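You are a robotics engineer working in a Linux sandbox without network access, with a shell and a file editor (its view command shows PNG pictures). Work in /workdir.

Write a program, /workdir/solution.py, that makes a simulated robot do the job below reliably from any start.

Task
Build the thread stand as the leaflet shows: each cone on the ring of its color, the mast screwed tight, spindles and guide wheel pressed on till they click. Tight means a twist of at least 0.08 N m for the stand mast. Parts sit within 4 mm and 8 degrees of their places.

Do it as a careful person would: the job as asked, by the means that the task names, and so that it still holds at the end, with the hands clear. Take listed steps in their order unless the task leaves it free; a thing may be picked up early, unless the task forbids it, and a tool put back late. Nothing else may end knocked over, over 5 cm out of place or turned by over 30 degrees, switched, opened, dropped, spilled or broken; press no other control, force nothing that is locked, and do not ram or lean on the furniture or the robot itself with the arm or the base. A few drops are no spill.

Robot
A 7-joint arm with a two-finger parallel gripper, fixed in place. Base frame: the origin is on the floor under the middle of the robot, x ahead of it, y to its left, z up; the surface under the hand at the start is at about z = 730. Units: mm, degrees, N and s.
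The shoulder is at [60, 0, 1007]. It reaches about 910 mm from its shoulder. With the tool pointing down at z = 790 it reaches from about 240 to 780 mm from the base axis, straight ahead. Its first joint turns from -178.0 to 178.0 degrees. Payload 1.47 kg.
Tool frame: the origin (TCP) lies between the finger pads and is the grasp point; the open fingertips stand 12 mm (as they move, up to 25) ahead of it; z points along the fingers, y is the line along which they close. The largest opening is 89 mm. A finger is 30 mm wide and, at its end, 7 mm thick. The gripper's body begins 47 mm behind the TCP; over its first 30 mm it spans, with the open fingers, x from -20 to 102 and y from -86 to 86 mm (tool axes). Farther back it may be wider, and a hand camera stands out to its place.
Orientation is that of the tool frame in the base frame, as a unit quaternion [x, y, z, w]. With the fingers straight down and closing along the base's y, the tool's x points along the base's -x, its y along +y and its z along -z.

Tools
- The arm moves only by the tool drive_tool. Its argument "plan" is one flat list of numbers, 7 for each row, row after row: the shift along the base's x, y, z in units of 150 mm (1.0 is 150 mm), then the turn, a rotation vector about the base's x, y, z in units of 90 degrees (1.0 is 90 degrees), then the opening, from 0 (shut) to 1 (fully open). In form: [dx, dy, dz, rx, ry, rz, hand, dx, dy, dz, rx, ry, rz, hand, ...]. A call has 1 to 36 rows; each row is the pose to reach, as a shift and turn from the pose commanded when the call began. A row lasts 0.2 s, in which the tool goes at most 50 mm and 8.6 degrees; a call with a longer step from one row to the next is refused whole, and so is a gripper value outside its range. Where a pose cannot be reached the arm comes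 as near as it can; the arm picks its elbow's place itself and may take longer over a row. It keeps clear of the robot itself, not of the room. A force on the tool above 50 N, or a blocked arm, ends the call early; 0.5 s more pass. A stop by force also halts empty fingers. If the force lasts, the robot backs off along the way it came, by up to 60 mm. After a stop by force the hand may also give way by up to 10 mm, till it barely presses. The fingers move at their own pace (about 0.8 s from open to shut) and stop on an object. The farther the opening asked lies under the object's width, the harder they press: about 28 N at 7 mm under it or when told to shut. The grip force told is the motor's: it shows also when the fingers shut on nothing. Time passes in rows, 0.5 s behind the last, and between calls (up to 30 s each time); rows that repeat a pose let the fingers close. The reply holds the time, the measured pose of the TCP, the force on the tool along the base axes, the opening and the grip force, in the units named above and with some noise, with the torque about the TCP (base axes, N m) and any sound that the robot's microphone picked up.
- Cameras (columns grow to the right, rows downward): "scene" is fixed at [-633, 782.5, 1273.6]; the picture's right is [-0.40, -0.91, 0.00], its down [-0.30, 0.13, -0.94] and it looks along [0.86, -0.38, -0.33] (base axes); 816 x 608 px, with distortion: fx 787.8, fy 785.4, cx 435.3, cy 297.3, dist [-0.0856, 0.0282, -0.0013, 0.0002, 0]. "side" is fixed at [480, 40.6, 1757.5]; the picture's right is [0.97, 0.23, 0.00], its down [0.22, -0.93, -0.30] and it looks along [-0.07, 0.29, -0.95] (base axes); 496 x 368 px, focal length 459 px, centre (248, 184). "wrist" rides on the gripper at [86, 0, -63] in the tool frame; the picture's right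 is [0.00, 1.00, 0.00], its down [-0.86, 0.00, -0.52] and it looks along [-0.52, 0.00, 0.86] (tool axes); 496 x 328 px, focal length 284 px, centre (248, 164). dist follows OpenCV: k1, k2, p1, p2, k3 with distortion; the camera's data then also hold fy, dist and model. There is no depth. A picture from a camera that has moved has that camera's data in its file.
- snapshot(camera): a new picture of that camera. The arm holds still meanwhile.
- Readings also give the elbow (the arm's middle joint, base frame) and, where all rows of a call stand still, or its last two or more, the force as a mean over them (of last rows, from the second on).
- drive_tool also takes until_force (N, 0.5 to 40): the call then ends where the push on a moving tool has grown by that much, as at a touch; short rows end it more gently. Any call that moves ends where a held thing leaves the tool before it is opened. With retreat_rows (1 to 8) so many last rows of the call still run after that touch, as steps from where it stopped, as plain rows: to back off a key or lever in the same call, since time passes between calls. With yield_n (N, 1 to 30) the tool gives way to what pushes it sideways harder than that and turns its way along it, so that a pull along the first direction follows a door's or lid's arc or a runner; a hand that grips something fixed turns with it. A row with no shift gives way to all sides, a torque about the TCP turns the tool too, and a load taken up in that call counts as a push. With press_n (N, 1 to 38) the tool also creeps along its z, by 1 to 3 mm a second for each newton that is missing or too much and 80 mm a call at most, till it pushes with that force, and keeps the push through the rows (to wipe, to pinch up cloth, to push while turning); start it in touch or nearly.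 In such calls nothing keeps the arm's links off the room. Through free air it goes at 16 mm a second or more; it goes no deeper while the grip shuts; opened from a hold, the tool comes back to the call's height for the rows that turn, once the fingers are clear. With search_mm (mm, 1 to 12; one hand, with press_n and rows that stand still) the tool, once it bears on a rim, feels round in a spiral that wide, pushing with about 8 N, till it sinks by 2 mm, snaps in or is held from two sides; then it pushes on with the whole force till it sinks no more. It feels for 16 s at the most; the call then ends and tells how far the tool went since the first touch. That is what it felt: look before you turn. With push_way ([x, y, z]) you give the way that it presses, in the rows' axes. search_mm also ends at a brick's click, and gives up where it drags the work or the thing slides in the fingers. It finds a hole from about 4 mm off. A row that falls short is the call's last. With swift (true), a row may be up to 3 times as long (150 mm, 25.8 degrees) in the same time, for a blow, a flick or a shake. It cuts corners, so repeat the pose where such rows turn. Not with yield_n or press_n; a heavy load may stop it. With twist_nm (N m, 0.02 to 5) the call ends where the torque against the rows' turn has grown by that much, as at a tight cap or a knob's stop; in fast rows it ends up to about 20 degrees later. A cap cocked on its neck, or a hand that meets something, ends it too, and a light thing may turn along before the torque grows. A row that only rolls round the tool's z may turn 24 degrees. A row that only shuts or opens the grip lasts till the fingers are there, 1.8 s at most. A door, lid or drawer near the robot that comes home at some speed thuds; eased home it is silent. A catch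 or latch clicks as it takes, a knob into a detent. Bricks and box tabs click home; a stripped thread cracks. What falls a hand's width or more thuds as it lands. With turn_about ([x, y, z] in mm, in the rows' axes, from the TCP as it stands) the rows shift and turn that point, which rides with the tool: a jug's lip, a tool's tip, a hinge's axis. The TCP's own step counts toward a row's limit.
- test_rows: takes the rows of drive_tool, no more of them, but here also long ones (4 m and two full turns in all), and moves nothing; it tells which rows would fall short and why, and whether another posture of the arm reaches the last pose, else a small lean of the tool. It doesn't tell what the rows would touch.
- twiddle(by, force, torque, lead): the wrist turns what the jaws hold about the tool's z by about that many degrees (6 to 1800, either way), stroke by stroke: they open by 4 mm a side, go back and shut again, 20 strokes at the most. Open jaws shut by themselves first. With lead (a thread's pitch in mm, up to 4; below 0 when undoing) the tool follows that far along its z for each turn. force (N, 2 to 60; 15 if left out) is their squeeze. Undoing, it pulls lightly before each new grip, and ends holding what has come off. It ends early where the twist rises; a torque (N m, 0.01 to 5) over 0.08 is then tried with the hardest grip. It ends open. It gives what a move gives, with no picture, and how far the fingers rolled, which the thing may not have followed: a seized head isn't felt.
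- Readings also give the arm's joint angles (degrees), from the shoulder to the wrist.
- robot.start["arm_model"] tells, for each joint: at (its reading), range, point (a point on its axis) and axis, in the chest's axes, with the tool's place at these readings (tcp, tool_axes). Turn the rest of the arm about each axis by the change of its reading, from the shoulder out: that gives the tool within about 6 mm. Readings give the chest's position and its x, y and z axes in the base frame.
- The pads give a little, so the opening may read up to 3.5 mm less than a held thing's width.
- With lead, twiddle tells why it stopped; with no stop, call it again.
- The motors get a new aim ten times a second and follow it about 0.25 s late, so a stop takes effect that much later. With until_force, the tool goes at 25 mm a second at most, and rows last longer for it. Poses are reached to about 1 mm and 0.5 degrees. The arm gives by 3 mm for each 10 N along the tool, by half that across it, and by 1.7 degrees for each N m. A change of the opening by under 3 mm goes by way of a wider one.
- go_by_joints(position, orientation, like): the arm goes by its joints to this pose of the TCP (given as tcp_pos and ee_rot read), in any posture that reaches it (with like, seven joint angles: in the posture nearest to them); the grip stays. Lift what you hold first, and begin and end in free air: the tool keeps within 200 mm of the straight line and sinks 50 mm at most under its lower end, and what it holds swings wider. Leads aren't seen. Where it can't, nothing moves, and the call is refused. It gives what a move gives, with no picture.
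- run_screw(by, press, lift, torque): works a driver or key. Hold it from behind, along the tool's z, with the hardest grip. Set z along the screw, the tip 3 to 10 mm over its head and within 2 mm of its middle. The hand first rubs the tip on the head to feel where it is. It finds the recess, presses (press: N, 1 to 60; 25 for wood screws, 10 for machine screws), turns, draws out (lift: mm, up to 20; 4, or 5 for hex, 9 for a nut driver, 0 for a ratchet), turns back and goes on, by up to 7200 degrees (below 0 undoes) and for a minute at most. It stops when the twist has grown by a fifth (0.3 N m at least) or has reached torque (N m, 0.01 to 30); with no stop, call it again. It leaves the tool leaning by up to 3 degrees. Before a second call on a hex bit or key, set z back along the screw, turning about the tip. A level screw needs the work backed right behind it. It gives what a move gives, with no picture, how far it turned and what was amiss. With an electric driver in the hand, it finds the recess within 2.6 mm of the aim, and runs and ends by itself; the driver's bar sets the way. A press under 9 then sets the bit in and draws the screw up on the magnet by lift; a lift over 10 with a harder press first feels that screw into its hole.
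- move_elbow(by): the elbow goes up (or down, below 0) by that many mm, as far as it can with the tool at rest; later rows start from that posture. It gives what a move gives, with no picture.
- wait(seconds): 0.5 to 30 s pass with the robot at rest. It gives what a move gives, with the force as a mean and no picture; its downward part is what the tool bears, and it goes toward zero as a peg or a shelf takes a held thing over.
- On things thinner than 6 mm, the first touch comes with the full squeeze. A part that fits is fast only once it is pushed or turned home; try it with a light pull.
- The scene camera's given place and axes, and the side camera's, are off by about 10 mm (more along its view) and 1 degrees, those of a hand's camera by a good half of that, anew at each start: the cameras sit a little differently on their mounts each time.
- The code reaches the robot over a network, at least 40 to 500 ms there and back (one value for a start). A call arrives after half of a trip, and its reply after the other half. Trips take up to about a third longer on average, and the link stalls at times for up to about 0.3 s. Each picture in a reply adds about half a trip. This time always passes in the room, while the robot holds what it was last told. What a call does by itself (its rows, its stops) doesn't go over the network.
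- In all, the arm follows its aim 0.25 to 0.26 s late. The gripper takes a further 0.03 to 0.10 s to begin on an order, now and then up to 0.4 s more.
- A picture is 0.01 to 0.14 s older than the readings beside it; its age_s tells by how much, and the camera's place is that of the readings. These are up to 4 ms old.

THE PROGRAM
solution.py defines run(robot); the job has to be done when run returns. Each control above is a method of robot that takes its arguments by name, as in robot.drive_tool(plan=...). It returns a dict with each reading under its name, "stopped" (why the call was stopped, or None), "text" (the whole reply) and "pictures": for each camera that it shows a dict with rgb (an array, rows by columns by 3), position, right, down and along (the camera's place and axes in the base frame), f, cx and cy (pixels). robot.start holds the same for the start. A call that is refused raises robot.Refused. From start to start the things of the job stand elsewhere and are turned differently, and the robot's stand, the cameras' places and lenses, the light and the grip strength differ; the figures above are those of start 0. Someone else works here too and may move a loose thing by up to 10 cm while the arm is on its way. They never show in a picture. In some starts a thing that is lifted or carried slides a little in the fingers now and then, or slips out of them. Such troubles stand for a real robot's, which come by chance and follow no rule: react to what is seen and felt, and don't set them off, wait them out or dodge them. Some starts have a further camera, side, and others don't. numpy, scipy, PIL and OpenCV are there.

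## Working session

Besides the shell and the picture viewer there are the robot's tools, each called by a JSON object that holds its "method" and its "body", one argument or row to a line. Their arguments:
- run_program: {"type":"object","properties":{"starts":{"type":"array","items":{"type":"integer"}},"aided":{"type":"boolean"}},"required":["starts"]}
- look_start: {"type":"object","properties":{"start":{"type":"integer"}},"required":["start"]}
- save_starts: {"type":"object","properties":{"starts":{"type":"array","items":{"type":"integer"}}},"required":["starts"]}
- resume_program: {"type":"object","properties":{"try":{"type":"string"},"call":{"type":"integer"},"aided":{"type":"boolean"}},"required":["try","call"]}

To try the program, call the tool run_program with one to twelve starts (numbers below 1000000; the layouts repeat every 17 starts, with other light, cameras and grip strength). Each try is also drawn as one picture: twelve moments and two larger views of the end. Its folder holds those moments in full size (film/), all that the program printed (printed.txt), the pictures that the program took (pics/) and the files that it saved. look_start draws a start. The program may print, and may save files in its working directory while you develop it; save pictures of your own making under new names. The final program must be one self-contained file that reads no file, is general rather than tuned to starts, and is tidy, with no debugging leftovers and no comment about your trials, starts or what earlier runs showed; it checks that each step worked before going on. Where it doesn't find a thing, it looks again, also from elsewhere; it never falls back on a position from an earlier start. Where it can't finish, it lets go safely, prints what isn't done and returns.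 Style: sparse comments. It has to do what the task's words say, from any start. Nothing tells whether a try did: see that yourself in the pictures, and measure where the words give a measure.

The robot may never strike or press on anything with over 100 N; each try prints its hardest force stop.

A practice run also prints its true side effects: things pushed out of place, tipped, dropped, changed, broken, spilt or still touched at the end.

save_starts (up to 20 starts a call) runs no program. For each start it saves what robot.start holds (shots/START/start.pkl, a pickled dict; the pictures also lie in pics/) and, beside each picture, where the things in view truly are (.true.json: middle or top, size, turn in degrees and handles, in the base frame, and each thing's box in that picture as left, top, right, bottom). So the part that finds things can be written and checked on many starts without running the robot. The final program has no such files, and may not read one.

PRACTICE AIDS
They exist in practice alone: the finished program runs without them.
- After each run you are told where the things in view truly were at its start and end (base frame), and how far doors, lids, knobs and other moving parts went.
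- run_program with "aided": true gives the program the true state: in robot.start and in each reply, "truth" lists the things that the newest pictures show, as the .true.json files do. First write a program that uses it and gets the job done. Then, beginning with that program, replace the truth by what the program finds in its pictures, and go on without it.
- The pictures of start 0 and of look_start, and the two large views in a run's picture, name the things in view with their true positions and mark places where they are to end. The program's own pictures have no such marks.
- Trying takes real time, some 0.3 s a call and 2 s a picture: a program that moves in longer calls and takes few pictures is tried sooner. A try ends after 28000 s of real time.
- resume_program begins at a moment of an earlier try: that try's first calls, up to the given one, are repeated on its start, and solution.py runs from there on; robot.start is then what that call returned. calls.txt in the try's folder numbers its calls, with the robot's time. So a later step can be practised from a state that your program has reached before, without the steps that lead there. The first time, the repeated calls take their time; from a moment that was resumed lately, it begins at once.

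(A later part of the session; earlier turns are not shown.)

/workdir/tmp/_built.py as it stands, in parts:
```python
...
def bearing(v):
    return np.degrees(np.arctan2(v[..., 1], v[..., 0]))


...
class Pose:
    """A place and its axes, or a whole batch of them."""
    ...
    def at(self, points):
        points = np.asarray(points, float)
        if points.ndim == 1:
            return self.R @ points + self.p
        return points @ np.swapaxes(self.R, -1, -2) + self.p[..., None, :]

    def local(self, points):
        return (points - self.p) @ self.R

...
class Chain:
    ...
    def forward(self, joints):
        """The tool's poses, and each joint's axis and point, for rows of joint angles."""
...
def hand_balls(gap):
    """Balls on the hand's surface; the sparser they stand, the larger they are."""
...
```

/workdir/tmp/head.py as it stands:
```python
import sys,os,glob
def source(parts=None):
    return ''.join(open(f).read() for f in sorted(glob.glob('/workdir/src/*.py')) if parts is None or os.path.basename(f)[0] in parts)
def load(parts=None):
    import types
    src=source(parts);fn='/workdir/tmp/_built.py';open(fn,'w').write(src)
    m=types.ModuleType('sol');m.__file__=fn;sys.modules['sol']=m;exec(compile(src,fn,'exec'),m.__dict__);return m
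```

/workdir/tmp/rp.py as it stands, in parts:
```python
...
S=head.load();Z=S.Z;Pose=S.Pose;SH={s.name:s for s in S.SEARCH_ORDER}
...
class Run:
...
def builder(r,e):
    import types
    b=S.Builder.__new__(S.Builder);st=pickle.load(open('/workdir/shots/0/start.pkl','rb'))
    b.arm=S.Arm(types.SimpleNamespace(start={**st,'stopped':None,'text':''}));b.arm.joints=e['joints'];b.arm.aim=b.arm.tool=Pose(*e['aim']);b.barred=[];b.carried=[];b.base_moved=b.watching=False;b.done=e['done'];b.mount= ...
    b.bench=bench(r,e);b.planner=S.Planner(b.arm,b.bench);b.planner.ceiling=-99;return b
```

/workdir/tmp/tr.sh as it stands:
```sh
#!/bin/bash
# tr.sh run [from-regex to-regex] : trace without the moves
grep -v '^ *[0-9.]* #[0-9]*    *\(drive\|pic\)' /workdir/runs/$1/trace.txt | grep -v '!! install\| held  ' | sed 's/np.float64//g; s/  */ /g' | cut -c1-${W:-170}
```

{"method": "run_program", "body": {
  "starts": [46,47,48,49,50,51]
}}

```text
start 46: the program ran to its end; ended at 969 s after 544 calls; force stops 0; side effects: none; picture: runs/019_start46/film.png
truly, at the start (base frame, mm): felt pad middle [202.0, 576.0, 746.0], turned -45.0 degrees; cone holder middle [389.0, 534.0, 761.0], turned -133.0 degrees; gold thread cone middle [286.0, 236.0, 772.0], turned -89.0 degrees; cone retainer middle [464.0, 97.0, 744.0], turned -26.0 degrees; felt pad middle [402.0, 725.0, 735.0], turned 43.0 degrees; cone holder middle [392.0, 663.0, 743.0], turned -32.0 degrees; green thread cone middle [265.0, 640.0, 783.0], turned -45.0 degrees; cone retainer middle [417.0, 117.0, 737.0], turned 117.0 degrees; felt pad middle [358.0, 156.0, 735.0], turned 137.0 degrees; cone holder middle [263.0, 503.0, 761.0], turned -62.0 degrees; blue thread cone middle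 [78.0, 456.0, 772.0], turned 110.0 degrees; cone retainer middle [737.0, 257.0, 748.0], turned 13.0 degrees; cone spindle middle [536.0, 253.0, 810.0], turned -45.0 degrees; cone spindle middle [502.0, 219.0, 810.0], turned -45.0 degrees; cone spindle middle [468.0, 185.0, 810.0], turned -45.0 degrees; stand mast middle [598.0, 315.0, 836.0], turned -45.0 degrees
truly, at the end (base frame, mm): felt pad middle [483.0, 412.0, 766.0], turned -120.0 degrees; cone holder middle [457.0, 315.0, 791.0], turned -147.0 degrees; gold thread cone middle [388.0, 386.0, 813.0], turned -113.0 degrees; cone retainer middle [386.0, 386.0, 863.0], turned 159.0 degrees; felt pad middle [386.0, 386.0, 766.0], turned 98.0 degrees; cone holder middle [386.0, 386.0, 791.0], turned -158.0 degrees; green thread cone middle [458.0, 316.0, 813.0], turned -54.0 degrees; cone retainer middle [457.0, 315.0, 863.0], turned 102.0 degrees; felt pad middle [458.0, 315.0, 766.0], turned -174.0 degrees; cone holder middle [483.0, 412.0, 791.0], turned -75.0 degrees; blue thread cone middle [483.0, 412.0, 813.0], turned 39.0 degrees; cone retainer middle [592.0, 273.0, 748.0], turned 90.0 degrees; cone spindle middle [386.0, 386.0, 815.0], turned -44.0 degrees; cone spindle middle [457.0, 315.0, 815.0], turned -31.0 degrees; cone spindle middle [483.0, 412.0, 815.0], turned -45.0 degrees; stand mast middle [442.0, 371.0, 861.0], turned -49.0 degrees
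Trying again: the spindle slipped out of the fingers.
Trying again: the felt pad slipped out of the fingers.
Trying again: the retainer slipped out of the fingers.

start 47: the program ran to its end; ended at 693 s after 359 calls; force stops 0; side effects: none; picture: runs/019_start47/film.png
truly, at the start (base frame, mm): felt pad middle [252.0, 274.0, 735.0], turned -106.0 degrees; cone holder middle [118.0, 397.0, 750.0], turned 4.0 degrees; gold thread cone middle [365.0, 557.0, 783.0], turned -119.0 degrees; cone retainer middle [296.0, 218.0, 737.0], turned -11.0 degrees; felt pad middle [195.0, 446.0, 746.0], turned 118.0 degrees; cone holder middle [353.0, 255.0, 761.0], turned -57.0 degrees; green thread cone middle [265.0, 640.0, 783.0], turned -45.0 degrees; cone retainer middle [460.0, 82.0, 737.0], turned -126.0 degrees; felt pad middle [320.0, 457.0, 746.0], turned -45.0 degrees; cone holder middle [409.0, 213.0, 761.0], turned 24.0 degrees; blue thread cone middle [29.0, 435.0, 753.0], turned -43.0 degrees; cone retainer middle [523.0, 18.0, 737.0], turned 170.0 degrees; cone spindle middle [536.0, 253.0, 810.0], turned -45.0 degrees; cone spindle middle [502.0, 219.0, 810.0], turned -45.0 degrees; cone spindle middle [468.0, 185.0, 810.0], turned -45.0 degrees; stand mast middle [598.0, 315.0, 836.0], turned -45.0 degrees
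truly, at the end (base frame, mm): felt pad middle [386.0, 386.0, 766.0], turned -123.0 degrees; cone holder middle [483.0, 412.0, 791.0], turned -83.0 degrees; gold thread cone middle [365.0, 557.0, 783.0], turned -119.0 degrees; cone retainer middle [296.0, 218.0, 737.0], turned -11.0 degrees; felt pad middle [457.0, 315.0, 766.0], turned 72.0 degrees; cone holder middle [456.0, 315.0, 791.0], turned -67.0 degrees; green thread cone middle [265.0, 640.0, 783.0], turned -45.0 degrees; cone retainer middle [460.0, 82.0, 737.0], turned -126.0 degrees; felt pad middle [484.0, 412.0, 766.0], turned -89.0 degrees; cone holder middle [386.0, 386.0, 791.0], turned 39.0 degrees; blue thread cone middle [29.0, 435.0, 753.0], turned -43.0 degrees; cone retainer middle [523.0, 18.0, 737.0], turned 170.0 degrees; cone spindle middle [483.0, 412.0, 815.0], turned -60.0 degrees; cone spindle middle [457.0, 315.0, 815.0], turned -48.0 degrees; cone spindle middle [386.0, 386.0, 815.0], turned 5.0 degrees; stand mast middle [598.0, 315.0, 836.0], turned -45.0 degrees
Trying again: the spindle slipped out of the fingers.
Trying again: the felt pad slipped out of the fingers.
Trying again: the cone holder slipped out of the fingers.
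Trying again: the cone holder slipped out of the fingers.
Trying again: the arm can't get there.
Trying again: the arm can't get there.
Trying again: the arm can't get there.
Trying again: the arm can't get there.
Trying again: the arm can't get there.
Trying again: the arm can't get there.
Trying again: the arm can't get there.
Trying again: the arm can't get there.
Trying again: the arm can't get there.
Trying again: the arm can't get there.
Trying again: the arm can't get there.
Trying again: the arm can't get there.
Trying again: the arm can't get there.
Trying again: the arm can't get there.
Trying again: the arm can't get there.
Not finished: the arm can't get there. Still to be fitted: blue cone, green cone, gold cone, retainer, retainer, retainer, mast, guide wheel.

start 48: the program ran to its end; ended at 717 s after 497 calls; force stops 0; side effects: none; picture: runs/019_start48/film.png
truly, at the start (base frame, mm): felt pad middle [96.0, 682.0, 746.0], turned -45.0 degrees; cone holder middle [137.0, 552.0, 761.0], turned 47.0 degrees; gold thread cone middle [229.0, 811.0, 777.0], turned 28.0 degrees; cone retainer middle [339.0, 224.0, 744.0], turned 76.0 degrees; felt pad middle [155.0, 623.0, 746.0], turned -45.0 degrees; cone holder middle [81.0, 507.0, 761.0], turned -50.0 degrees; green thread cone middle [159.0, 746.0, 783.0], turned -45.0 degrees; cone retainer middle [218.0, 331.0, 737.0], turned 99.0 degrees; felt pad middle [146.0, 410.0, 743.0], turned 124.0 degrees; cone holder middle [279.0, 254.0, 750.0], turned -176.0 degrees; blue thread cone middle [220.0, 685.0, 783.0], turned -45.0 degrees; cone retainer middle [522.0, 141.0, 743.0], turned 78.0 degrees; cone spindle middle [430.0, 359.0, 810.0], turned -45.0 degrees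; cone spindle middle [396.0, 325.0, 810.0], turned -45.0 degrees; cone spindle middle [362.0, 291.0, 810.0], turned -45.0 degrees; stand mast middle [492.0, 421.0, 836.0], turned -45.0 degrees
truly, at the end (base frame, mm): felt pad middle [351.0, 421.0, 766.0], turned -75.0 degrees; cone holder middle [351.0, 421.0, 791.0], turned 51.0 degrees; gold thread cone middle [279.0, 493.0, 813.0], turned -24.0 degrees; cone retainer middle [338.0, 223.0, 744.0], turned 75.0 degrees; felt pad middle [377.0, 518.0, 766.0], turned -90.0 degrees; cone holder middle [377.0, 519.0, 791.0], turned -69.0 degrees; green thread cone middle [350.0, 422.0, 813.0], turned -75.0 degrees; cone retainer middle [377.0, 519.0, 863.0], turned 114.0 degrees; felt pad middle [280.0, 493.0, 766.0], turned 36.0 degrees; cone holder middle [280.0, 492.0, 791.0], turned -156.0 degrees; blue thread cone middle [378.0, 519.0, 813.0], turned -47.0 degrees; cone retainer middle [522.0, 141.0, 743.0], turned 78.0 degrees; cone spindle middle [377.0, 518.0, 815.0], turned -17.0 degrees; cone spindle middle [280.0, 492.0, 815.0], turned 53.0 degrees; cone spindle middle [351.0, 421.0, 815.0], turned -18.0 degrees; stand mast middle [492.0, 421.0, 836.0], turned -45.0 degrees
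Trying again: the spindle slipped out of the fingers.
Trying again: the spindle slipped out of the fingers.
Trying again: the spindle slipped out of the fingers.
Trying again: the gold cone slipped out of the fingers.
Trying again: the arm can't get there.
Trying again: the arm can't get there.
Trying again: the arm can't get there.
Trying again: the arm can't get there.
Trying again: the arm can't get there.
Trying again: the arm can't get there.
Trying again: the arm can't get there.
Trying again: the arm can't get there.
Trying again: the arm can't get there.
Trying again: the arm can't get there.
Trying again: the arm can't get there.
Trying again: the arm can't get there.
Trying again: the arm can't get there.
Trying again: the arm can't get there.
Trying again: the arm can't get there.
Not finished: the arm can't get there. Still to be fitted: retainer, retainer, mast, guide wheel.

start 49: the program ran to its end; ended at 689 s after 472 calls; force stops 1, the hardest at 50 N; side effects: none; picture: runs/019_start49/film.png
truly, at the start (base frame, mm): felt pad middle [118.0, 574.0, 746.0], turned 80.0 degrees; cone holder middle [206.0, 414.0, 750.0], turned -107.0 degrees; gold thread cone middle [318.0, 650.0, 783.0], turned 95.0 degrees; cone retainer middle [653.0, 179.0, 737.0], turned 96.0 degrees; felt pad middle [226.0, 623.0, 746.0], turned -45.0 degrees; cone holder middle [256.0, 438.0, 761.0], turned 111.0 degrees; green thread cone middle [230.0, 746.0, 783.0], turned -45.0 degrees; cone retainer middle [679.0, 398.0, 744.0], turned 176.0 degrees; felt pad middle [148.0, 485.0, 744.0], turned 28.0 degrees; cone holder middle [298.0, 300.0, 750.0], turned -180.0 degrees; blue thread cone middle [317.0, 796.0, 777.0], turned 107.0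 degrees; cone retainer middle [602.0, 152.0, 744.0], turned 39.0 degrees; cone spindle middle [501.0, 359.0, 810.0], turned -45.0 degrees; cone spindle middle [467.0, 325.0, 810.0], turned -45.0 degrees; cone spindle middle [433.0, 291.0, 810.0], turned -45.0 degrees; stand mast middle [562.0, 421.0, 836.0], turned -45.0 degrees
truly, at the end (base frame, mm): felt pad middle [421.0, 421.0, 766.0], turned 36.0 degrees; cone holder middle [351.0, 493.0, 791.0], turned -111.0 degrees; gold thread cone middle [350.0, 493.0, 813.0], turned 100.0 degrees; cone retainer middle [448.0, 518.0, 863.0], turned 171.0 degrees; felt pad middle [447.0, 518.0, 766.0], turned -75.0 degrees; cone holder middle [422.0, 421.0, 791.0], turned 68.0 degrees; green thread cone middle [420.0, 421.0, 813.0], turned -69.0 degrees; cone retainer middle [680.0, 398.0, 744.0], turned 176.0 degrees; felt pad middle [351.0, 492.0, 766.0], turned 15.0 degrees; cone holder middle [447.0, 519.0, 791.0], turned -177.0 degrees; blue thread cone middle [446.0, 520.0, 813.0], turned 16.0 degrees; cone retainer middle [602.0, 152.0, 744.0], turned 39.0 degrees; cone spindle middle [351.0, 492.0, 815.0], turned -44.0 degrees; cone spindle middle [422.0, 421.0, 815.0], turned -74.0 degrees; cone spindle middle [448.0, 518.0, 815.0], turned 5.0 degrees; stand mast middle [562.0, 421.0, 836.0], turned -45.0 degrees
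Trying again: the spindle slipped out of the fingers.
Trying again: the green cone slipped out of the fingers.
Trying again: the fingers met something over the gold cone.
Trying again: the arm can't get there.
Trying again: the arm can't get there.
Trying again: the arm can't get there.
Trying again: the arm can't get there.
Trying again: the arm can't get there.
Trying again: the arm can't get there.
Trying again: the arm can't get there.
Trying again: the arm can't get there.
Trying again: the arm can't get there.
Trying again: the arm can't get there.
Trying again: the arm can't get there.
Trying again: the arm can't get there.
Trying again: the arm can't get there.
Trying again: the hand met something on its way.
Trying again: the arm can't get there.
Not finished: the arm can't get there. Still to be fitted: retainer, retainer, mast, guide wheel.

start 50: the program ran to its end; ended at 843 s after 482 calls; force stops 0; side effects: none; picture: runs/019_start50/film.png
truly, at the start (base frame, mm): felt pad middle [343.0, 250.0, 743.0], turned 138.0 degrees; cone holder middle [502.0, 177.0, 761.0], turned -42.0 degrees; gold thread cone middle [689.0, 260.0, 772.0], turned 85.0 degrees; cone retainer middle [372.0, -301.0, 748.0], turned 155.0 degrees; felt pad middle [513.0, 268.0, 746.0], turned -119.0 degrees; cone holder middle [388.0, -51.0, 761.0], turned 124.0 degrees; green thread cone middle [606.0, 220.0, 783.0], turned -77.0 degrees; cone retainer middle [429.0, -443.0, 737.0], turned 145.0 degrees; felt pad middle [324.0, 118.0, 735.0], turned -145.0 degrees; cone holder middle [323.0, 29.0, 750.0], turned 57.0 degrees; blue thread cone middle [504.0, 104.0, 783.0], turned -10.0 degrees; cone retainer middle [601.0, -277.0, 748.0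], turned -33.0 degrees; cone spindle middle [508.0, -200.0, 810.0], turned -90.0 degrees; cone spindle middle [460.0, -200.0, 810.0], turned -90.0 degrees; cone spindle middle [412.0, -200.0, 810.0], turned -90.0 degrees; stand mast middle [595.0, -200.0, 836.0], turned -90.0 degrees
truly, at the end (base frame, mm): felt pad middle [497.0, -1.0, 766.0], turned 6.0 degrees; cone holder middle [497.0, 0.0, 791.0], turned -52.0 degrees; gold thread cone middle [496.0, -1.0, 813.0], turned 3.0 degrees; cone retainer middle [584.0, -50.0, 863.0], turned 170.0 degrees; felt pad middle [582.0, -50.0, 766.0], turned -164.0 degrees; green thread cone middle [496.0, -100.0, 813.0], turned -102.0 degrees; cone retainer middle [496.0, -100.0, 863.0], turned 173.0 degrees; felt pad middle [496.0, -100.0, 766.0], turned -172.0 degrees; cone holder middle [497.0, -100.0, 791.0], turned -7.0 degrees; blue thread cone middle [584.0, -52.0, 813.0], turned -55.0 degrees; cone retainer middle [497.0, 0.0, 863.0], turned 12.0 degrees; cone spindle middle [583.0, -50.0, 815.0], turned -84.0 degrees; cone spindle middle [496.0, 0.0, 815.0], turned -54.0 degrees; cone spindle middle [496.0, -100.0, 815.0], turned -69.0 degrees; stand mast middle [525.0, -50.0, 861.0], turned -58.0 degrees; thread guide wheel middle [525.0, -50.0, 956.0], turned 59.0 degrees
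Trying again: the felt pad slipped out of the fingers.
Trying again: the cone holder slipped out of the fingers.
Trying again: the gold cone slipped out of the fingers.
Trying again: the mast slipped out of the fingers.

start 51: the program ran to its end; ended at 1152 s after 495 calls; force stops 0; side effects: none; picture: runs/019_start51/film.png
truly, at the start (base frame, mm): felt pad middle [314.0, 284.0, 735.0], turned 116.0 degrees; cone holder middle [279.0, 369.0, 761.0], turned -6.0 degrees; gold thread cone middle [166.0, 427.0, 772.0], turned -89.0 degrees; cone retainer middle [426.0, 179.0, 737.0], turned -23.0 degrees; felt pad middle [332.0, 517.0, 746.0], turned -45.0 degrees; cone holder middle [209.0, 528.0, 761.0], turned 125.0 degrees; green thread cone middle [369.0, 638.0, 783.0], turned -98.0 degrees; cone retainer middle [809.0, 239.0, 748.0], turned -158.0 degrees; felt pad middle [391.0, 457.0, 746.0], turned -45.0 degrees; cone holder middle [342.0, 384.0, 761.0], turned 52.0 degrees; blue thread cone middle [465.0, 559.0, 783.0], turned 155.0 degrees; cone retainer middle [578.0, 155.0, 748.0], turned -43.0 degrees; cone spindle middle [607.0, 253.0, 810.0], turned -45.0 degrees; cone spindle middle [573.0, 219.0, 810.0], turned -45.0 degrees; cone spindle middle [539.0, 185.0, 810.0], turned -45.0 degrees; stand mast middle [668.0, 315.0, 836.0], turned -45.0 degrees
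truly, at the end (base frame, mm): felt pad middle [554.0, 413.0, 766.0], turned 39.0 degrees; cone holder middle [279.0, 369.0, 761.0], turned -6.0 degrees; gold thread cone middle [166.0, 427.0, 772.0], turned -89.0 degrees; cone retainer middle [426.0, 179.0, 737.0], turned -23.0 degrees; felt pad middle [332.0, 517.0, 746.0], turned -45.0 degrees; cone holder middle [209.0, 528.0, 761.0], turned 125.0 degrees; green thread cone middle [369.0, 638.0, 783.0], turned -98.0 degrees; cone retainer middle [809.0, 239.0, 748.0], turned -158.0 degrees; felt pad middle [500.0, 345.0, 774.0], turned 115.0 degrees; cone holder middle [342.0, 384.0, 761.0], turned 52.0 degrees; blue thread cone middle [465.0, 559.0, 783.0], turned 155.0 degrees; cone retainer middle [578.0, 155.0, 748.0], turned -43.0 degrees; cone spindle middle [554.0, 412.0, 815.0], turned -18.0 degrees; cone spindle middle [457.0, 386.0, 815.0], turned -37.0 degrees; cone spindle middle [528.0, 315.0, 815.0], turned -30.0 degrees; stand mast middle [668.0, 315.0, 836.0], turned -45.0 degrees
Trying again: the spindle slipped out of the fingers.
Trying again: the spindle isn't where it was.
Trying again: the spindle isn't where it was.
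Trying again: the felt pad slipped out of the fingers.
Trying again: the fingers can't get round the felt pad.
Trying again: the fingers can't get round the felt pad.
Trying again: the fingers can't get round the felt pad.
Trying again: the fingers can't get round the felt pad.
Trying again: the fingers can't get round the felt pad.
Trying again: the fingers can't get round the felt pad.
Trying again: the fingers can't get round the felt pad.
Trying again: the fingers can't get round the felt pad.
Trying again: the fingers can't get round the felt pad.
Trying again: the fingers can't get round the felt pad.
Trying again: the fingers can't get round the felt pad.
Trying again: the fingers can't get round the felt pad.
Trying again: the fingers can't get round the felt pad.
Trying again: the fingers can't get round the felt pad.
Not finished: the fingers can't get round the felt pad. Still to be fitted: felt pad, felt pad, cone holder, cone holder, cone holder, blue cone, green cone, gold cone, retainer, retainer, retainer, mast, guide wheel.
```

```bash
cd /workdir; for s in 47 48 49; do echo "=========== $s"; n=$(grep -n "can't get there" runs/019_start$s/trace.txt | head -1 | cut -d: -f1); sed -n "$((n-14)),$((n+8))p" runs/019_start$s/trace.txt | sed 's/np.float64//g; s/  */ /g' | cut -c1-420; done
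```

```text
=========== 47
 552.0 #306 drive 2 set_opening<release<deliver<install [386.4, 385.4, 843.1] F [-0.2, -0.3, 0.2] gap 41.4 J3 25 J7 87 
 553.9 #307 drive 5 follow<move<rise<release [386.6, 386.6, 935.1] F [0.7, 0.4, 0.0] gap 41.4 J3 26 J7 83 
 553.9 #308 pic 57 picture<confirm<install<persist
 553.9 #308 confirm True lift -0.5 lost False
 553.9 #308 installed True
 553.9 #308 ==== install 9 blue cone
 566.7 #310 drive 27 follow<travel<fetch<install [1.5, 407.2, 861.9] F [-0.8, 0.2, 0.6] gap 64.4 J3 46 J7 87 
 566.7 #311 pic 58 picture<inspect<fetch<install
 566.7 #311 inspected blue cone [60.8 462.1 759.4] tilt 98.0@-138 mid [ 29. 434.5 753.5]
 575.1 #312 drive 7 follow<move<rise<rise_to [0.7, 408.1, 1026.7] F [0.6, 0.1, 0.0] gap 64.4 J3 33 J7 65 
 576.8 #313 go_by 0 unwind<travel<pick<fetch [0.9, 407.6, 1026.5] F [0.1, 0.2, 0.3] gap 64.4 J3 3 J7 77 
 576.8 #314 TEST would fall short: row 6, 7 (row 6: the arm would meet the robot's body; short by 30.0 mm and 0.0 degrees; another posture of the arm reaches the last pose)
 578.4 #315 go_by 0 unwind<travel<pick<fetch [0.7, 407.7, 1026.5] F [-0.3, -0.1, 1.4] gap 64.4 J3 3 J7 76 
 578.4 #316 TEST would fall short: row 6, 7 (row 6: the arm would meet the robot's body; short by 30.0 mm and 0.0 degrees; another posture of the arm reaches the last pose)
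 578.4 #316 !! pick Setback the arm can't get there
 578.4 #316 !! pick Setback the arm can't get there
 578.4 #316 !! install Setback the arm can't get there
 581.0 #317 drive 6 follow<move<rise<persist [-0.0, 407.7, 1086.3] F [0.1, -0.7, -0.2] gap 64.4 J3 5 J7 73 
 581.0 #317 ==== install 9 blue cone
 581.0 #318 TEST would fall short: row 4, 5, 6, 7, 8, 9, 10, 11, 12, 13, 14, 15, 16, 17, 18, 19, 20, 21 (row 4: the arm would meet the robot's body; short by 10.0 mm and 0.0 degrees; another posture of the arm reaches the last pose)
 588.3 #319 go_by 0 unwind<travel<fetch<install [0.1, 407.7, 1086.1] F [-0.7, 0.5, 0.3] gap 64.4 J3 5 J7 73 
 588.3 #320 TEST would fall short: row 4, 5, 6, 7, 8, 9, 10, 11, 12, 13, 14, 15, 16, 17, 18, 19, 20, 21 (row 4: the arm would meet the robot's body; short by 10.0 mm and 0.0 degrees; another posture of the arm reaches the last pose)
 588.3 #320 !! install Setback the arm can't get there
=========== 48
 629.8 #397 drive 10 {'press_n': 5} press<push<enter<deliver [370.2, 511.2, 899.1] F [-0.1, -0.1, 0.0] gap 26.7 J3 -4 J7 12 
 631.4 #398 drive 5 {'press_n': 8} press<push<enter<deliver [370.4, 511.7, 884.0] F [-0.8, -1.1, 2.3] gap 26.7 J3 -4 J7 12 
 632.5 #399 drive 2 {'until_force': 5} follow<lower<deliver<install [370.4, 511.6, 884.0] F [0.1, 0.8, 0.8] gap 26.7 J3 -4 J7 12 
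 634.1 #400 drive 5 {'press_n': 5} press<deliver<install<persist [370.4, 511.8, 884.0] F [-1.0, -2.7, 3.7] gap 26.7 J3 -4 J7 12 
 635.7 #401 drive 2 set_opening<release<deliver<install [370.3, 511.7, 884.0] F [0.2, -0.2, -0.3] gap 40.7 J3 -4 J7 12 
 636.9 #402 drive 3 follow<move<rise<release [371.6, 511.6, 930.8] F [-0.4, 0.4, -0.1] gap 40.7 J3 -3 J7 12 
 636.9 #403 pic 75 picture<confirm<install<persist
 636.9 #403 confirm True lift -1.5 lost False
 636.9 #403 installed True
 636.9 #403 ==== install 13 retainer
 642.0 #405 drive 22 follow<travel<fetch<install [554.6, 108.0, 986.0] F [1.3, 0.9, -0.3] gap 45.0 J3 -24 J7 37 stopped in row 18: the arm was blocked; the commanded pose is now the measured one 
 643.2 #406 drive 3 follow<move<rise<rise_to [554.0, 108.2, 1030.3] F [0.2, 0.8, -0.1] gap 45.0 J3 -24 J7 40 
 644.6 #407 go_by 0 unwind<travel<fetch<install [554.1, 108.1, 1029.9] F [-0.6, 0.1, 0.0] gap 45.0 J3 0 J7 45 
 645.8 #409 drive 8 follow<travel<fetch<install [553.5, 110.2, 1039.9] F [0.6, -1.4, -0.2] gap 45.0 J3 0 J7 46 stopped in row 3: the arm was blocked; the commanded pose is now the measured one 
 645.8 #409 !! install Setback the arm can't get there
 646.7 #410 drive 6 follow<move<rise<persist [552.9, 110.5, 1042.1] F [-0.5, 0.6, 0.5] gap 45.0 J3 0 J7 46 stopped in row 2: the arm was blocked (hand on something outside); the commanded pose is now the measured one 
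 646.7 #410 ==== install 13 retainer
 648.0 #412 drive 8 follow<travel<fetch<install [552.4, 111.7, 1045.1] F [-0.5, 0.1, 0.5] gap 45.0 J3 0 J7 47 stopped in row 3: the arm was blocked (hand on something outside); the commanded pose is now the measured one 
 648.8 #413 go_by 0 unwind<travel<fetch<install [552.4, 111.7, 1045.0] F [-0.4, 0.1, -0.3] gap 45.0 J3 0 J7 47 
 650.2 #415 drive 8 follow<travel<fetch<install [554.6, 110.1, 1030.4] F [-0.1, -0.3, -0.5] gap 45.0 J3 0 J7 45 stopped in row 4: the arm was blocked; the commanded pose is now the measured one 
 650.2 #415 !! install Setback the arm can't get there
 651.4 #416 drive 6 follow<move<rise<persist [555.3, 109.5, 1046.9] F [-0.4, 0.1, -0.1] gap 45.0 J3 0 J7 46 stopped in row 3: the arm was blocked; the commanded pose is now the measured one 
 651.4 #416 ==== install 13 retainer
=========== 49
 584.4 #360 drive 5 {'until_force': 4} follow<move<enter<deliver [447.1, 518.8, 911.7] F [0.0, 0.0, 0.0] gap 26.7 J3 -6 J7 5 
 585.2 #361 drive 1 follow<align<enter<deliver [448.4, 518.3, 912.0] F [0.3, 0.5, -0.5] gap 26.7 J3 -6 J7 6 
 587.9 #362 drive 10 {'press_n': 5} press<push<enter<deliver [448.0, 518.3, 885.8] F [0.0, 0.0, -0.9] gap 26.7 J3 -6 J7 6 
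 589.2 #363 drive 3 {'until_force': 5} follow<lower<deliver<install [448.0, 518.2, 889.2] F [0.9, 0.9, 0.0] gap 26.7 J3 -6 J7 6 
 590.5 #364 drive 2 set_opening<release<deliver<install [448.0, 518.2, 889.1] F [-0.5, 0.6, -0.2] gap 41.2 J3 -6 J7 6 
 591.7 #365 drive 3 follow<move<rise<release [447.9, 517.9, 938.3] F [0.4, -0.7, -0.7] gap 41.0 J3 -6 J7 6 
 591.7 #366 pic 68 picture<confirm<install<persist
 591.7 #366 confirm True lift 0.5 lost False
 591.7 #366 installed True
 591.7 #366 ==== install 13 retainer
 597.3 #368 drive 22 follow<travel<fetch<install [633.2, 142.0, 951.8] F [0.3, 0.1, 0.0] gap 44.7 J3 -7 J7 45 stopped in row 19: the arm was blocked (hand on something outside); the commanded pose is now the measured one 
 598.3 #369 drive 4 follow<move<rise<rise_to [632.8, 142.6, 956.8] F [0.0, -1.1, -0.6] gap 45.2 J3 -7 J7 46 stopped in row 2: the arm was blocked; the commanded pose is now the measured one ['out of reach, approached as far as the arm can: row 2 (row 2: the arm is stretched; short by 17.0 mm and 0.0 degrees)']
 599.4 #370 go_by 0 unwind<travel<fetch<install [632.3, 142.8, 955.4] F [-0.2, 0.4, -0.1] gap 45.2 J3 0 J7 48 
 601.2 #372 drive 6 follow<travel<fetch<install [632.4, 144.5, 957.2] F [0.0, 0.2, -0.5] gap 45.2 J3 0 J7 48 stopped in row 3: the arm was blocked (hand on something outside); the commanded pose is now the measured one 
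 601.2 #372 !! install Setback the arm can't get there
 602.8 #373 drive 6 follow<move<rise<persist [630.8, 144.1, 993.8] F [-0.1, -0.4, 0.0] gap 45.2 J3 7 J7 55 ['out of reach, approached as far as the arm can: row 4 (row 4: the arm is stretched; short by 11.0 mm and 0.0 degrees)']
 602.8 #373 ==== install 13 retainer
 604.3 #375 drive 7 follow<travel<fetch<install [633.6, 143.7, 986.4] F [-0.3, 0.6, -0.4] gap 44.5 J3 11 J7 54 stopped in row 3: the arm was blocked (hand on something outside); the commanded pose is now the measured one 
 605.2 #376 drive 3 follow<move<rise<rise_to [632.7, 142.5, 996.6] F [-0.8, -0.8, 0.3] gap 44.5 J3 17 J7 57 ['out of reach, approached as far as the arm can: row 1 (row 1: the arm is stretched; short by 13.0 mm and 0.0 degrees)']
 606.4 #377 go_by 0 unwind<travel<fetch<install [632.6, 142.3, 996.1] F [-0.2, -0.3, -0.2] gap 44.5 J3 16 J7 57 
 607.7 #379 drive 7 follow<travel<fetch<install [633.6, 142.9, 991.4] F [0.6, 0.7, 0.0] gap 44.5 J3 14 J7 55 stopped in row 2: the arm was blocked; the commanded pose is now the measured one 
 607.7 #379 !! install Setback the arm can't get there
 608.6 #380 drive 6 follow<move<rise<persist [633.6, 142.6, 996.1] F [0.6, -0.3, -0.1] gap 45.4 J3 15 J7 57 ['out of reach, approached as far as the arm can: row 1 (row 1: the arm is stretched; short by 7.0 mm and 0.0 degrees)']
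```

```bash
cd /workdir && W=170 tmp/tr.sh 019_start46 | sed -n '/install 12/,/install 15/p'; echo ======; W=170 tmp/tr.sh 019_start51 | grep -v "thing \|calibrated" | head -70
```

```text
 701.4 #427 ==== install 12 retainer
 706.2 #431 inspected retainer [736.9 257.0 741.0] tilt 0.0@34 mid [736.9 257. 748. ]
 718.4 #440 picked retainer cost 4.0 width 26.6 gap 26.9 tool tilt 0 [10.0 0.0 27.7] lean 0.1
 718.4 #443 DROPPED retainer row 15 of 18 [475.1, 409.4, 1011.7] 0.2
 727.6 #446 confirm True lift -2.0 lost False
 727.6 #446 installed True
 727.6 #446 ==== install 13 retainer
 732.7 #449 inspected retainer [417.1 117.3 730.0] tilt 0.0@63 mid [417.1 117.3 737. ]
 743.6 #457 picked retainer cost 3.6 width 26.6 gap 26.8 tool tilt 0 [1.0 0.0 26.4] lean -0.3
 746.7 #460 measured [1.0 -0.2 26.3] lean -0.1
 763.6 #474 confirm True lift 0.0 lost False
 763.6 #474 installed True
 763.6 #474 ==== install 14 retainer
 771.4 #477 inspected retainer [467.4 100.2 738.6] tilt 39.8@-134 mid [464.2 97.1 743.9]
 783.4 #486 picked retainer cost 7.3 width 26.6 gap 26.7 tool tilt 24 [-1.9 0.0 29.6] lean 15.0
 790.3 #489 measured [-1.7 -0.2 29.3] lean 13.1
 803.1 #500 confirm True lift -1.0 lost False
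 803.1 #500 installed True
 803.1 #500 ==== install 15 mast
======
 52.6 #39 go_by 0 unwind<travel<look<survey [559.9, 41.7, 1029.7] F [-0.3, -0.3, 0.4] gap 0.0 J3 0 J7 0 
 55.1 #42 identify ['blue cone', 'gold cone', 'green cone', 'cone holder', 'felt pad', 'mast', 'spindle', 'guide wheel', 'retainer'] {} True [('retainer', '[426.0 178.4 7
 96.5 #48 base [512.4 371.1 761.0] tilt 0.0@0 yaw 45.0 board [498.5 356.5 741.0] tilt 0.0@-127 yaw -45.1 leaflet [628.4 489.2 735.0] tilt 60.0@-130
 96.5 #48 ==== install 0 spindle
 101.7 #50 go_by 0 unwind<travel<fetch<install [535.4, 343.0, 1027.1] F [-1.0, -0.9, 0.5] gap 26.9 J3 1 J7 -93 
 105.0 #53 inspected spindle [606.4 252.9 744.0] tilt 0.0@-26 mid [606.4 252.9 810.5]
 115.9 #58 picked spindle cost 0.5 width 9.4 gap 10.2 tool tilt 0 [-0.3 -0.0 123.3] lean 0.0
 119.0 #61 measured [0.3 -0.1 123.2] lean -0.4
 128.8 #67 confirm True lift -0.5 lost False
 128.8 #67 installed True
 128.8 #67 ==== install 1 spindle
 133.2 #70 inspected spindle [538.8 184.8 744.0] tilt 0.0@-42 mid [538.8 184.8 810.5]
 144.2 #76 picked spindle cost 0.5 width 9.4 gap 10.2 tool tilt 0 [0.2 -0.0 123.7] lean -0.1
 144.2 #79 DROPPED spindle row 2 of 11 [538.7, 183.9, 977.9] 0.0
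 150.3 #81 installed False
 150.3 #81 ==== install 1 spindle
 150.3 #81 LOST spindle [538.6 184.0 854.2] tilt 0.0@-42
 160.5 #90 identify ['spindle'] {} False [('retainer', '[426.0 178.4 730.0] tilt 0.0@20', 0.61)]
 160.5 #90 identify ['spindle'] {'fallen': True} False [('retainer', '[426.0 178.4 730.0] tilt 0.0@20', 0.61)]
 255.0 #126 identify ['spindle'] {} False [('retainer', '[426.0 178.4 730.0] tilt 0.0@20', 0.61)]
 255.0 #126 identify ['spindle'] {'fallen': True} False [('retainer', '[426.0 178.4 730.0] tilt 0.0@20', 0.61)]
 283.6 #135 identify ['spindle'] {} False [('retainer', '[426.0 178.4 730.0] tilt 0.0@20', 0.61)]
 283.6 #135 identify ['spindle'] {'fallen': True} False [('retainer', '[426.0 178.4 730.0] tilt 0.0@20', 0.61)]
 310.9 #138 !! inspect Setback the spindle isn't where it was
 310.9 #138 !! inspect Setback the spindle isn't where it was
 314.3 #139 ==== install 1 spindle
 314.3 #139 LOST spindle [572.4 218.8 744.0] tilt 0.0@-23
 326.4 #148 identify ['spindle'] {} False [('spindle', '[572.6 219.1 744.2] tilt 2.6@43', (0.63))]
 326.4 #148 identify ['spindle'] {'fallen': True} True [('spindle', '[537.3 184.6 751.7] tilt 20.4@45', (0.47))]
 356.4 #151 inspected spindle [537.4 184.6 752.0] tilt 20.4@44 mid [553.8 201. 814.3]
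 368.8 #156 picked spindle cost 6.8 width 9.4 gap 10.0 tool tilt 5 [-20.9 0.0 94.9] lean 14.9
 371.9 #159 measured [-20.5 -0.0 95.0] lean 14.5
 382.3 #166 confirm True lift 0.5 lost False
 382.3 #166 installed True
 382.3 #166 ==== install 2 spindle
 385.6 #169 !! inspect Setback the spindle isn't where it was
 385.6 #169 !! inspect Setback the spindle isn't where it was
 389.2 #170 ==== install 2 spindle
 389.2 #170 LOST spindle [572.6 219.1 744.2] tilt 2.6@43
 398.7 #179 identify ['spindle'] {} True [('spindle', '[573.0 219.6 744.0] tilt 0.0@30', np.float32(0.69))]
 404.2 #182 inspected spindle [572.9 220.0 744.0] tilt 0.0@172 mid [572.9 220. 810.5]
 413.9 #187 picked spindle cost 0.6 width 9.4 gap 9.8 tool tilt 0 [-0.3 0.0 123.6] lean -0.1
 418.0 #190 measured [0.3 -0.1 123.6] lean -0.5
 439.4 #209 confirm True lift -1.0 lost False
 439.4 #209 installed True
 439.4 #209 ==== install 3 felt pad
 445.7 #212 inspected felt pad [314.0 284.3 730.0] tilt 0.0@-12 mid [314. 284.3 735. ]
 454.4 #217 picked felt pad cost 3.5 width 54.0 gap 53.9 tool tilt 0 [-0.3 0.0 24.7] lean 0.1
 459.1 #220 measured [-0.2 0.0 24.7] lean -0.0
 469.1 #226 confirm True lift 1.0 lost False
 469.1 #226 installed True
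 469.1 #226 ==== install 4 felt pad
 473.1 #229 inspected felt pad [391.2 457.3 741.0] tilt 0.0@-4 mid [391.2 457.3 746. ]
 482.5 #234 picked felt pad cost 3.0 width 54.0 gap 54.2 tool tilt 0 [0.2 0.0 24.3] lean 0.2
 482.5 #237 DROPPED felt pad row 11 of 11 [527.6, 315.1, 928.0] 0.0
 502.9 #246 confirm False lift 15.1 lost True
 502.9 #246 installed False
 502.9 #246 ==== install 4 felt pad
 502.9 #246 LOST felt pad [526.9 315.9 776.1] tilt 0.0@50
 516.1 #255 identify ['felt pad'] {} True [('felt pad', '[501.2 350.5 770.3] tilt 20.2@-122', (0.68))]
 541.4 #261 !! choose Setback the fingers can't get round the felt pad
 543.2 #262 ==== install 4 felt pad
 543.2 #262 LOST felt pad [501.2 350.5 770.3] tilt 20.2@-122
 554.6 #267 go_by 0 unwind<travel<look<seek [558.5, 367.3, 1026.9] F [0.1, -0.6, -0.6] gap 0.0 J3 0 J7 -58 
 561.9 #273 identify ['felt pad'] {} True [('felt pad', '[501.3 350.0 769.5] tilt 20.2@-122', (0.68))]
 586.5 #279 !! choose Setback the fingers can't get round the felt pad
 588.4 #280 ==== install 4 felt pad
 588.4 #280 LOST felt pad [501.3 350.0 769.5] tilt 20.2@-122
 599.7 #285 go_by 0 unwind<travel<look<seek [559.0, 366.4, 1026.5] F [0.4, -0.1, -0.5] gap 0.0 J3 0 J7 -58 
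 607.0 #291 identify ['felt pad'] {} True [('felt pad', '[501.2 350.0 770.1] tilt 20.1@-120', (0.68))]
```

View /workdir/runs/019_start48/film.png

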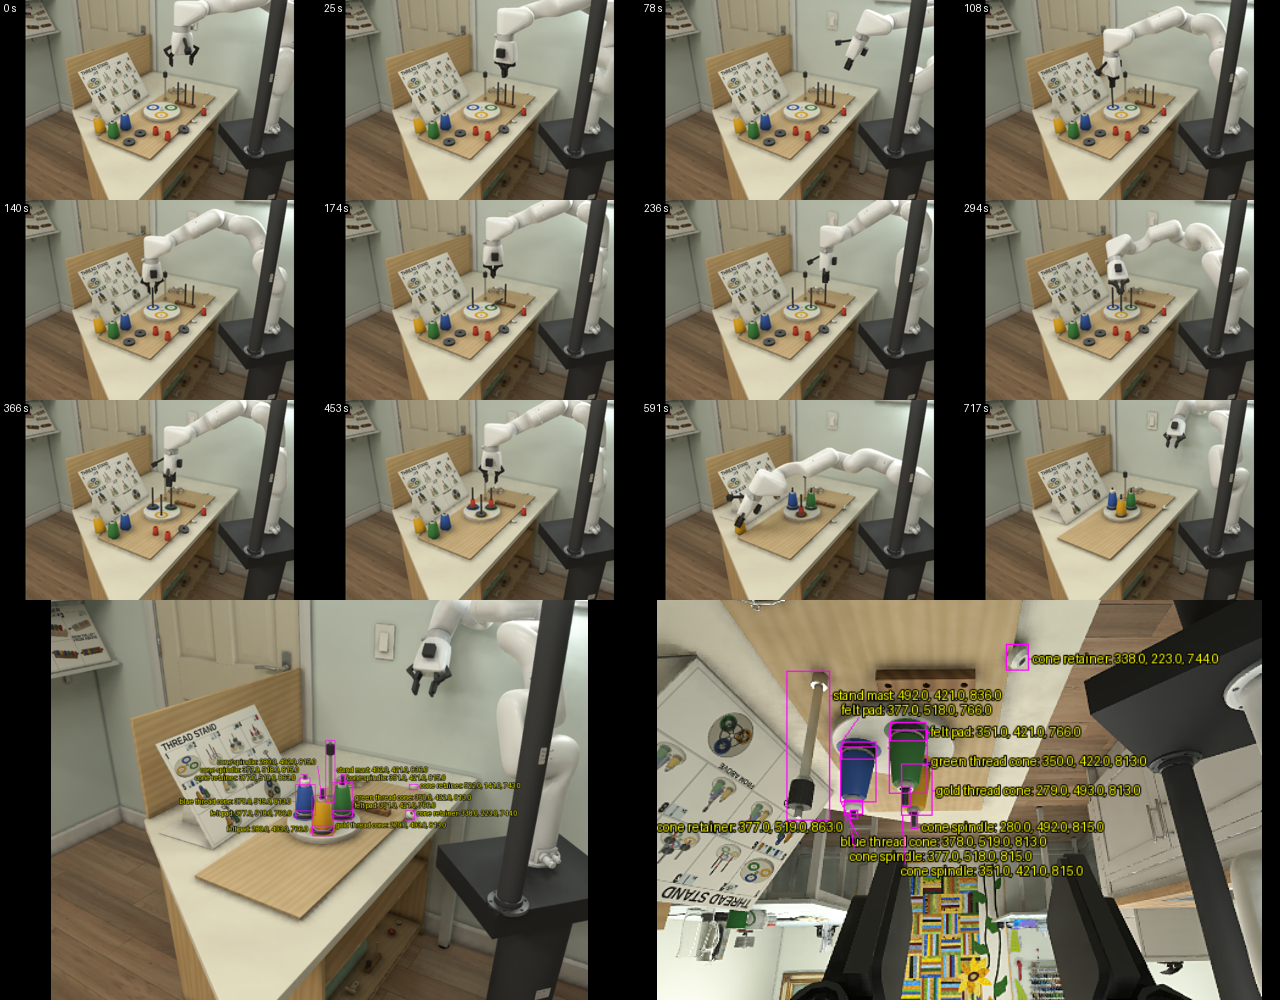

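```bash
cd /workdir/tmp && ls ../runs/019_start48 ../runs/019_start48/film; grep -n "blocked" ../runs/*/trace.txt | cut -d: -f1 | uniq -c; head -c 1500 ../runs/019_start48/calls.txt; echo; grep -n "^40[4-9]\|^41[0-2]" ../runs/019_start48/calls.txt | cut -c1-300; cat > t30.py <<'EOF'
from rp import *
for name in sys.argv[1:]:
    r=Run(name);e=r.ev['list'][-1];b=builder(r,e);B=b.bench
    print(name,e['kind'],'board',B.board.p,S.bearing(B.board.R[:,0]),'joints',e['joints'])
    tool=Pose(*e['aim']);print(' tool',tool.p,tool.axis*100,tool.R[:,0]*100)
    P=B.board.local(tool.at(S.hand_balls(45)[:,:3]));print(' hand range',P.min(0),P.max(0),'at max x',P[P[:,0].argmax()])
    pts=b.arm.chain.forward(e['joints'][None])[2][0];print(B.board.local(pts))
EOF
python3 t30.py 019_start48 019_start49
```

```text
../runs/019_start48:
calls.txt
events.pkl
film
film.png
pics
printed.txt
solution.py
trace.txt

../runs/019_start48/film:
00_0s.png
01_25s.png
02_78s.png
03_108s.png
04_140s.png
05_174s.png
06_236s.png
07_294s.png
08_366s.png
09_453s.png
10_591s.png
11_717s.png
     44 ../runs/019_start48/trace.txt
     38 ../runs/019_start49/trace.txt
1 1.2 s test_rows
2 3.4 s drive_tool
3 3.5 s snapshot
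4 4.1 s test_rows
5 8.9 s drive_tool
6 9.0 s snapshot
7 9.3 s test_rows
8 13.7 s drive_tool
9 13.7 s snapshot
10 14.1 s test_rows
11 19.5 s drive_tool
12 22.1 s drive_tool
13 22.1 s snapshot
14 22.8 s test_rows
15 25.1 s drive_tool
16 25.2 s snapshot
17 25.4 s test_rows
18 27.6 s drive_tool
19 27.7 s snapshot
20 28.0 s test_rows
21 32.2 s drive_tool
22 32.3 s snapshot
23 32.6 s test_rows
24 34.4 s drive_tool
25 34.4 s snapshot
26 34.7 s test_rows
27 36.9 s drive_tool
28 37.0 s snapshot
29 37.3 s test_rows
30 39.5 s drive_tool
31 39.6 s snapshot
32 39.9 s test_rows
33 42.2 s drive_tool
34 42.3 s snapshot
35 42.6 s test_rows
36 45.2 s drive_tool
37 45.3 s snapshot
38 45.6 s test_rows
39 47.8 s drive_tool
40 47.9 s snapshot
41 78.0 s test_rows
42 82.2 s drive_tool
43 82.3 s snapshot
44 82.6 s test_rows
45 88.6 s drive_tool
46 88.7 s snapshot
47 89.9 s test_rows
48 92.9 s drive_tool
49 93.0 s snapshot
50 95.4 s test_rows
51 97.2 s drive_tool
52 100.0 s drive_tool
53 101.4 s drive_tool
54 103.0 s drive_tool
55 103.2 s test_rows
56 106.6 s drive_tool
57 107.9 s drive_tool
58 109.3 s drive_tool
59 110.7 s drive_tool
60 110.8 s snapshot
61 111.5 s test_rows
62 112.9 s drive_tool
63 113.0 s snapshot
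64 113.4 s test_rows
65 117.8 s drive_tool
66 117.9 s snapshot
67 118.8 s test_rows
68 120.4 s drive_tool
69 123.2 s drive_tool
70 124.6 s drive_tool
71 126.2 s drive_tool
72 126.4 s test_rows
73 127.8 s drive_tool
74 127.8 s snapshot
7
404:404 637.9 s test_rows
405:405 642.0 s drive_tool
406:406 643.2 s drive_tool
407:407 644.6 s go_by_joints
408:408 644.8 s test_rows
409:409 645.8 s drive_tool
410:410 646.7 s drive_tool
411:411 647.0 s test_rows
412:412 648.0 s drive_tool
019_start48 withdraw board [321.9 462.9 741. ] -45.018759518829754 joints [ -0.8  27.5   1.6  68.1  25.5 110.9  48.7]
 tool [ 548.8  115.2 1057.8] [-44.2  40.8 -79.9] [ 56.6 -56.4 -60.1]
 hand range [ 379.6 -149.1  288.3] [627.3 -18.5 587.5] at max x [ 627.3 -128.   527.4]
[[ 142.3 -512.4  265.9]
 [ 142.3 -512.4  265.9]
 [ 239.3 -418.1  525.8]
 [ 271.7 -384.6  501.6]
 [ 515.8 -135.9  545.3]
 [ 515.8 -135.9  545.3]
 [ 496.6  -81.   436.6]]
019_start49 withdraw board [391.8 462.7 741. ] -45.05180697673541 joints [ -5.1  58.6  21.9  27.1  15.1 117.3  58.4]
 tool [ 634.9  137.  1011.5] [-42.   46.  -78.2] [ 57.9 -52.8 -62.1]
 hand range [ 375.4 -125.5  241.3] [628.6   6.  538.5] at max x [ 628.6 -114.5  471.9]
[[  93.  -561.7  265.9]
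 [  93.  -561.7  265.9]
 [ 284.8 -401.2  418.5]
 [ 291.8 -369.9  377. ]
 [ 525.8 -131.4  485.3]
 [ 525.8 -131.4  485.3]
 [ 496.   -62.6  387.5]]
```

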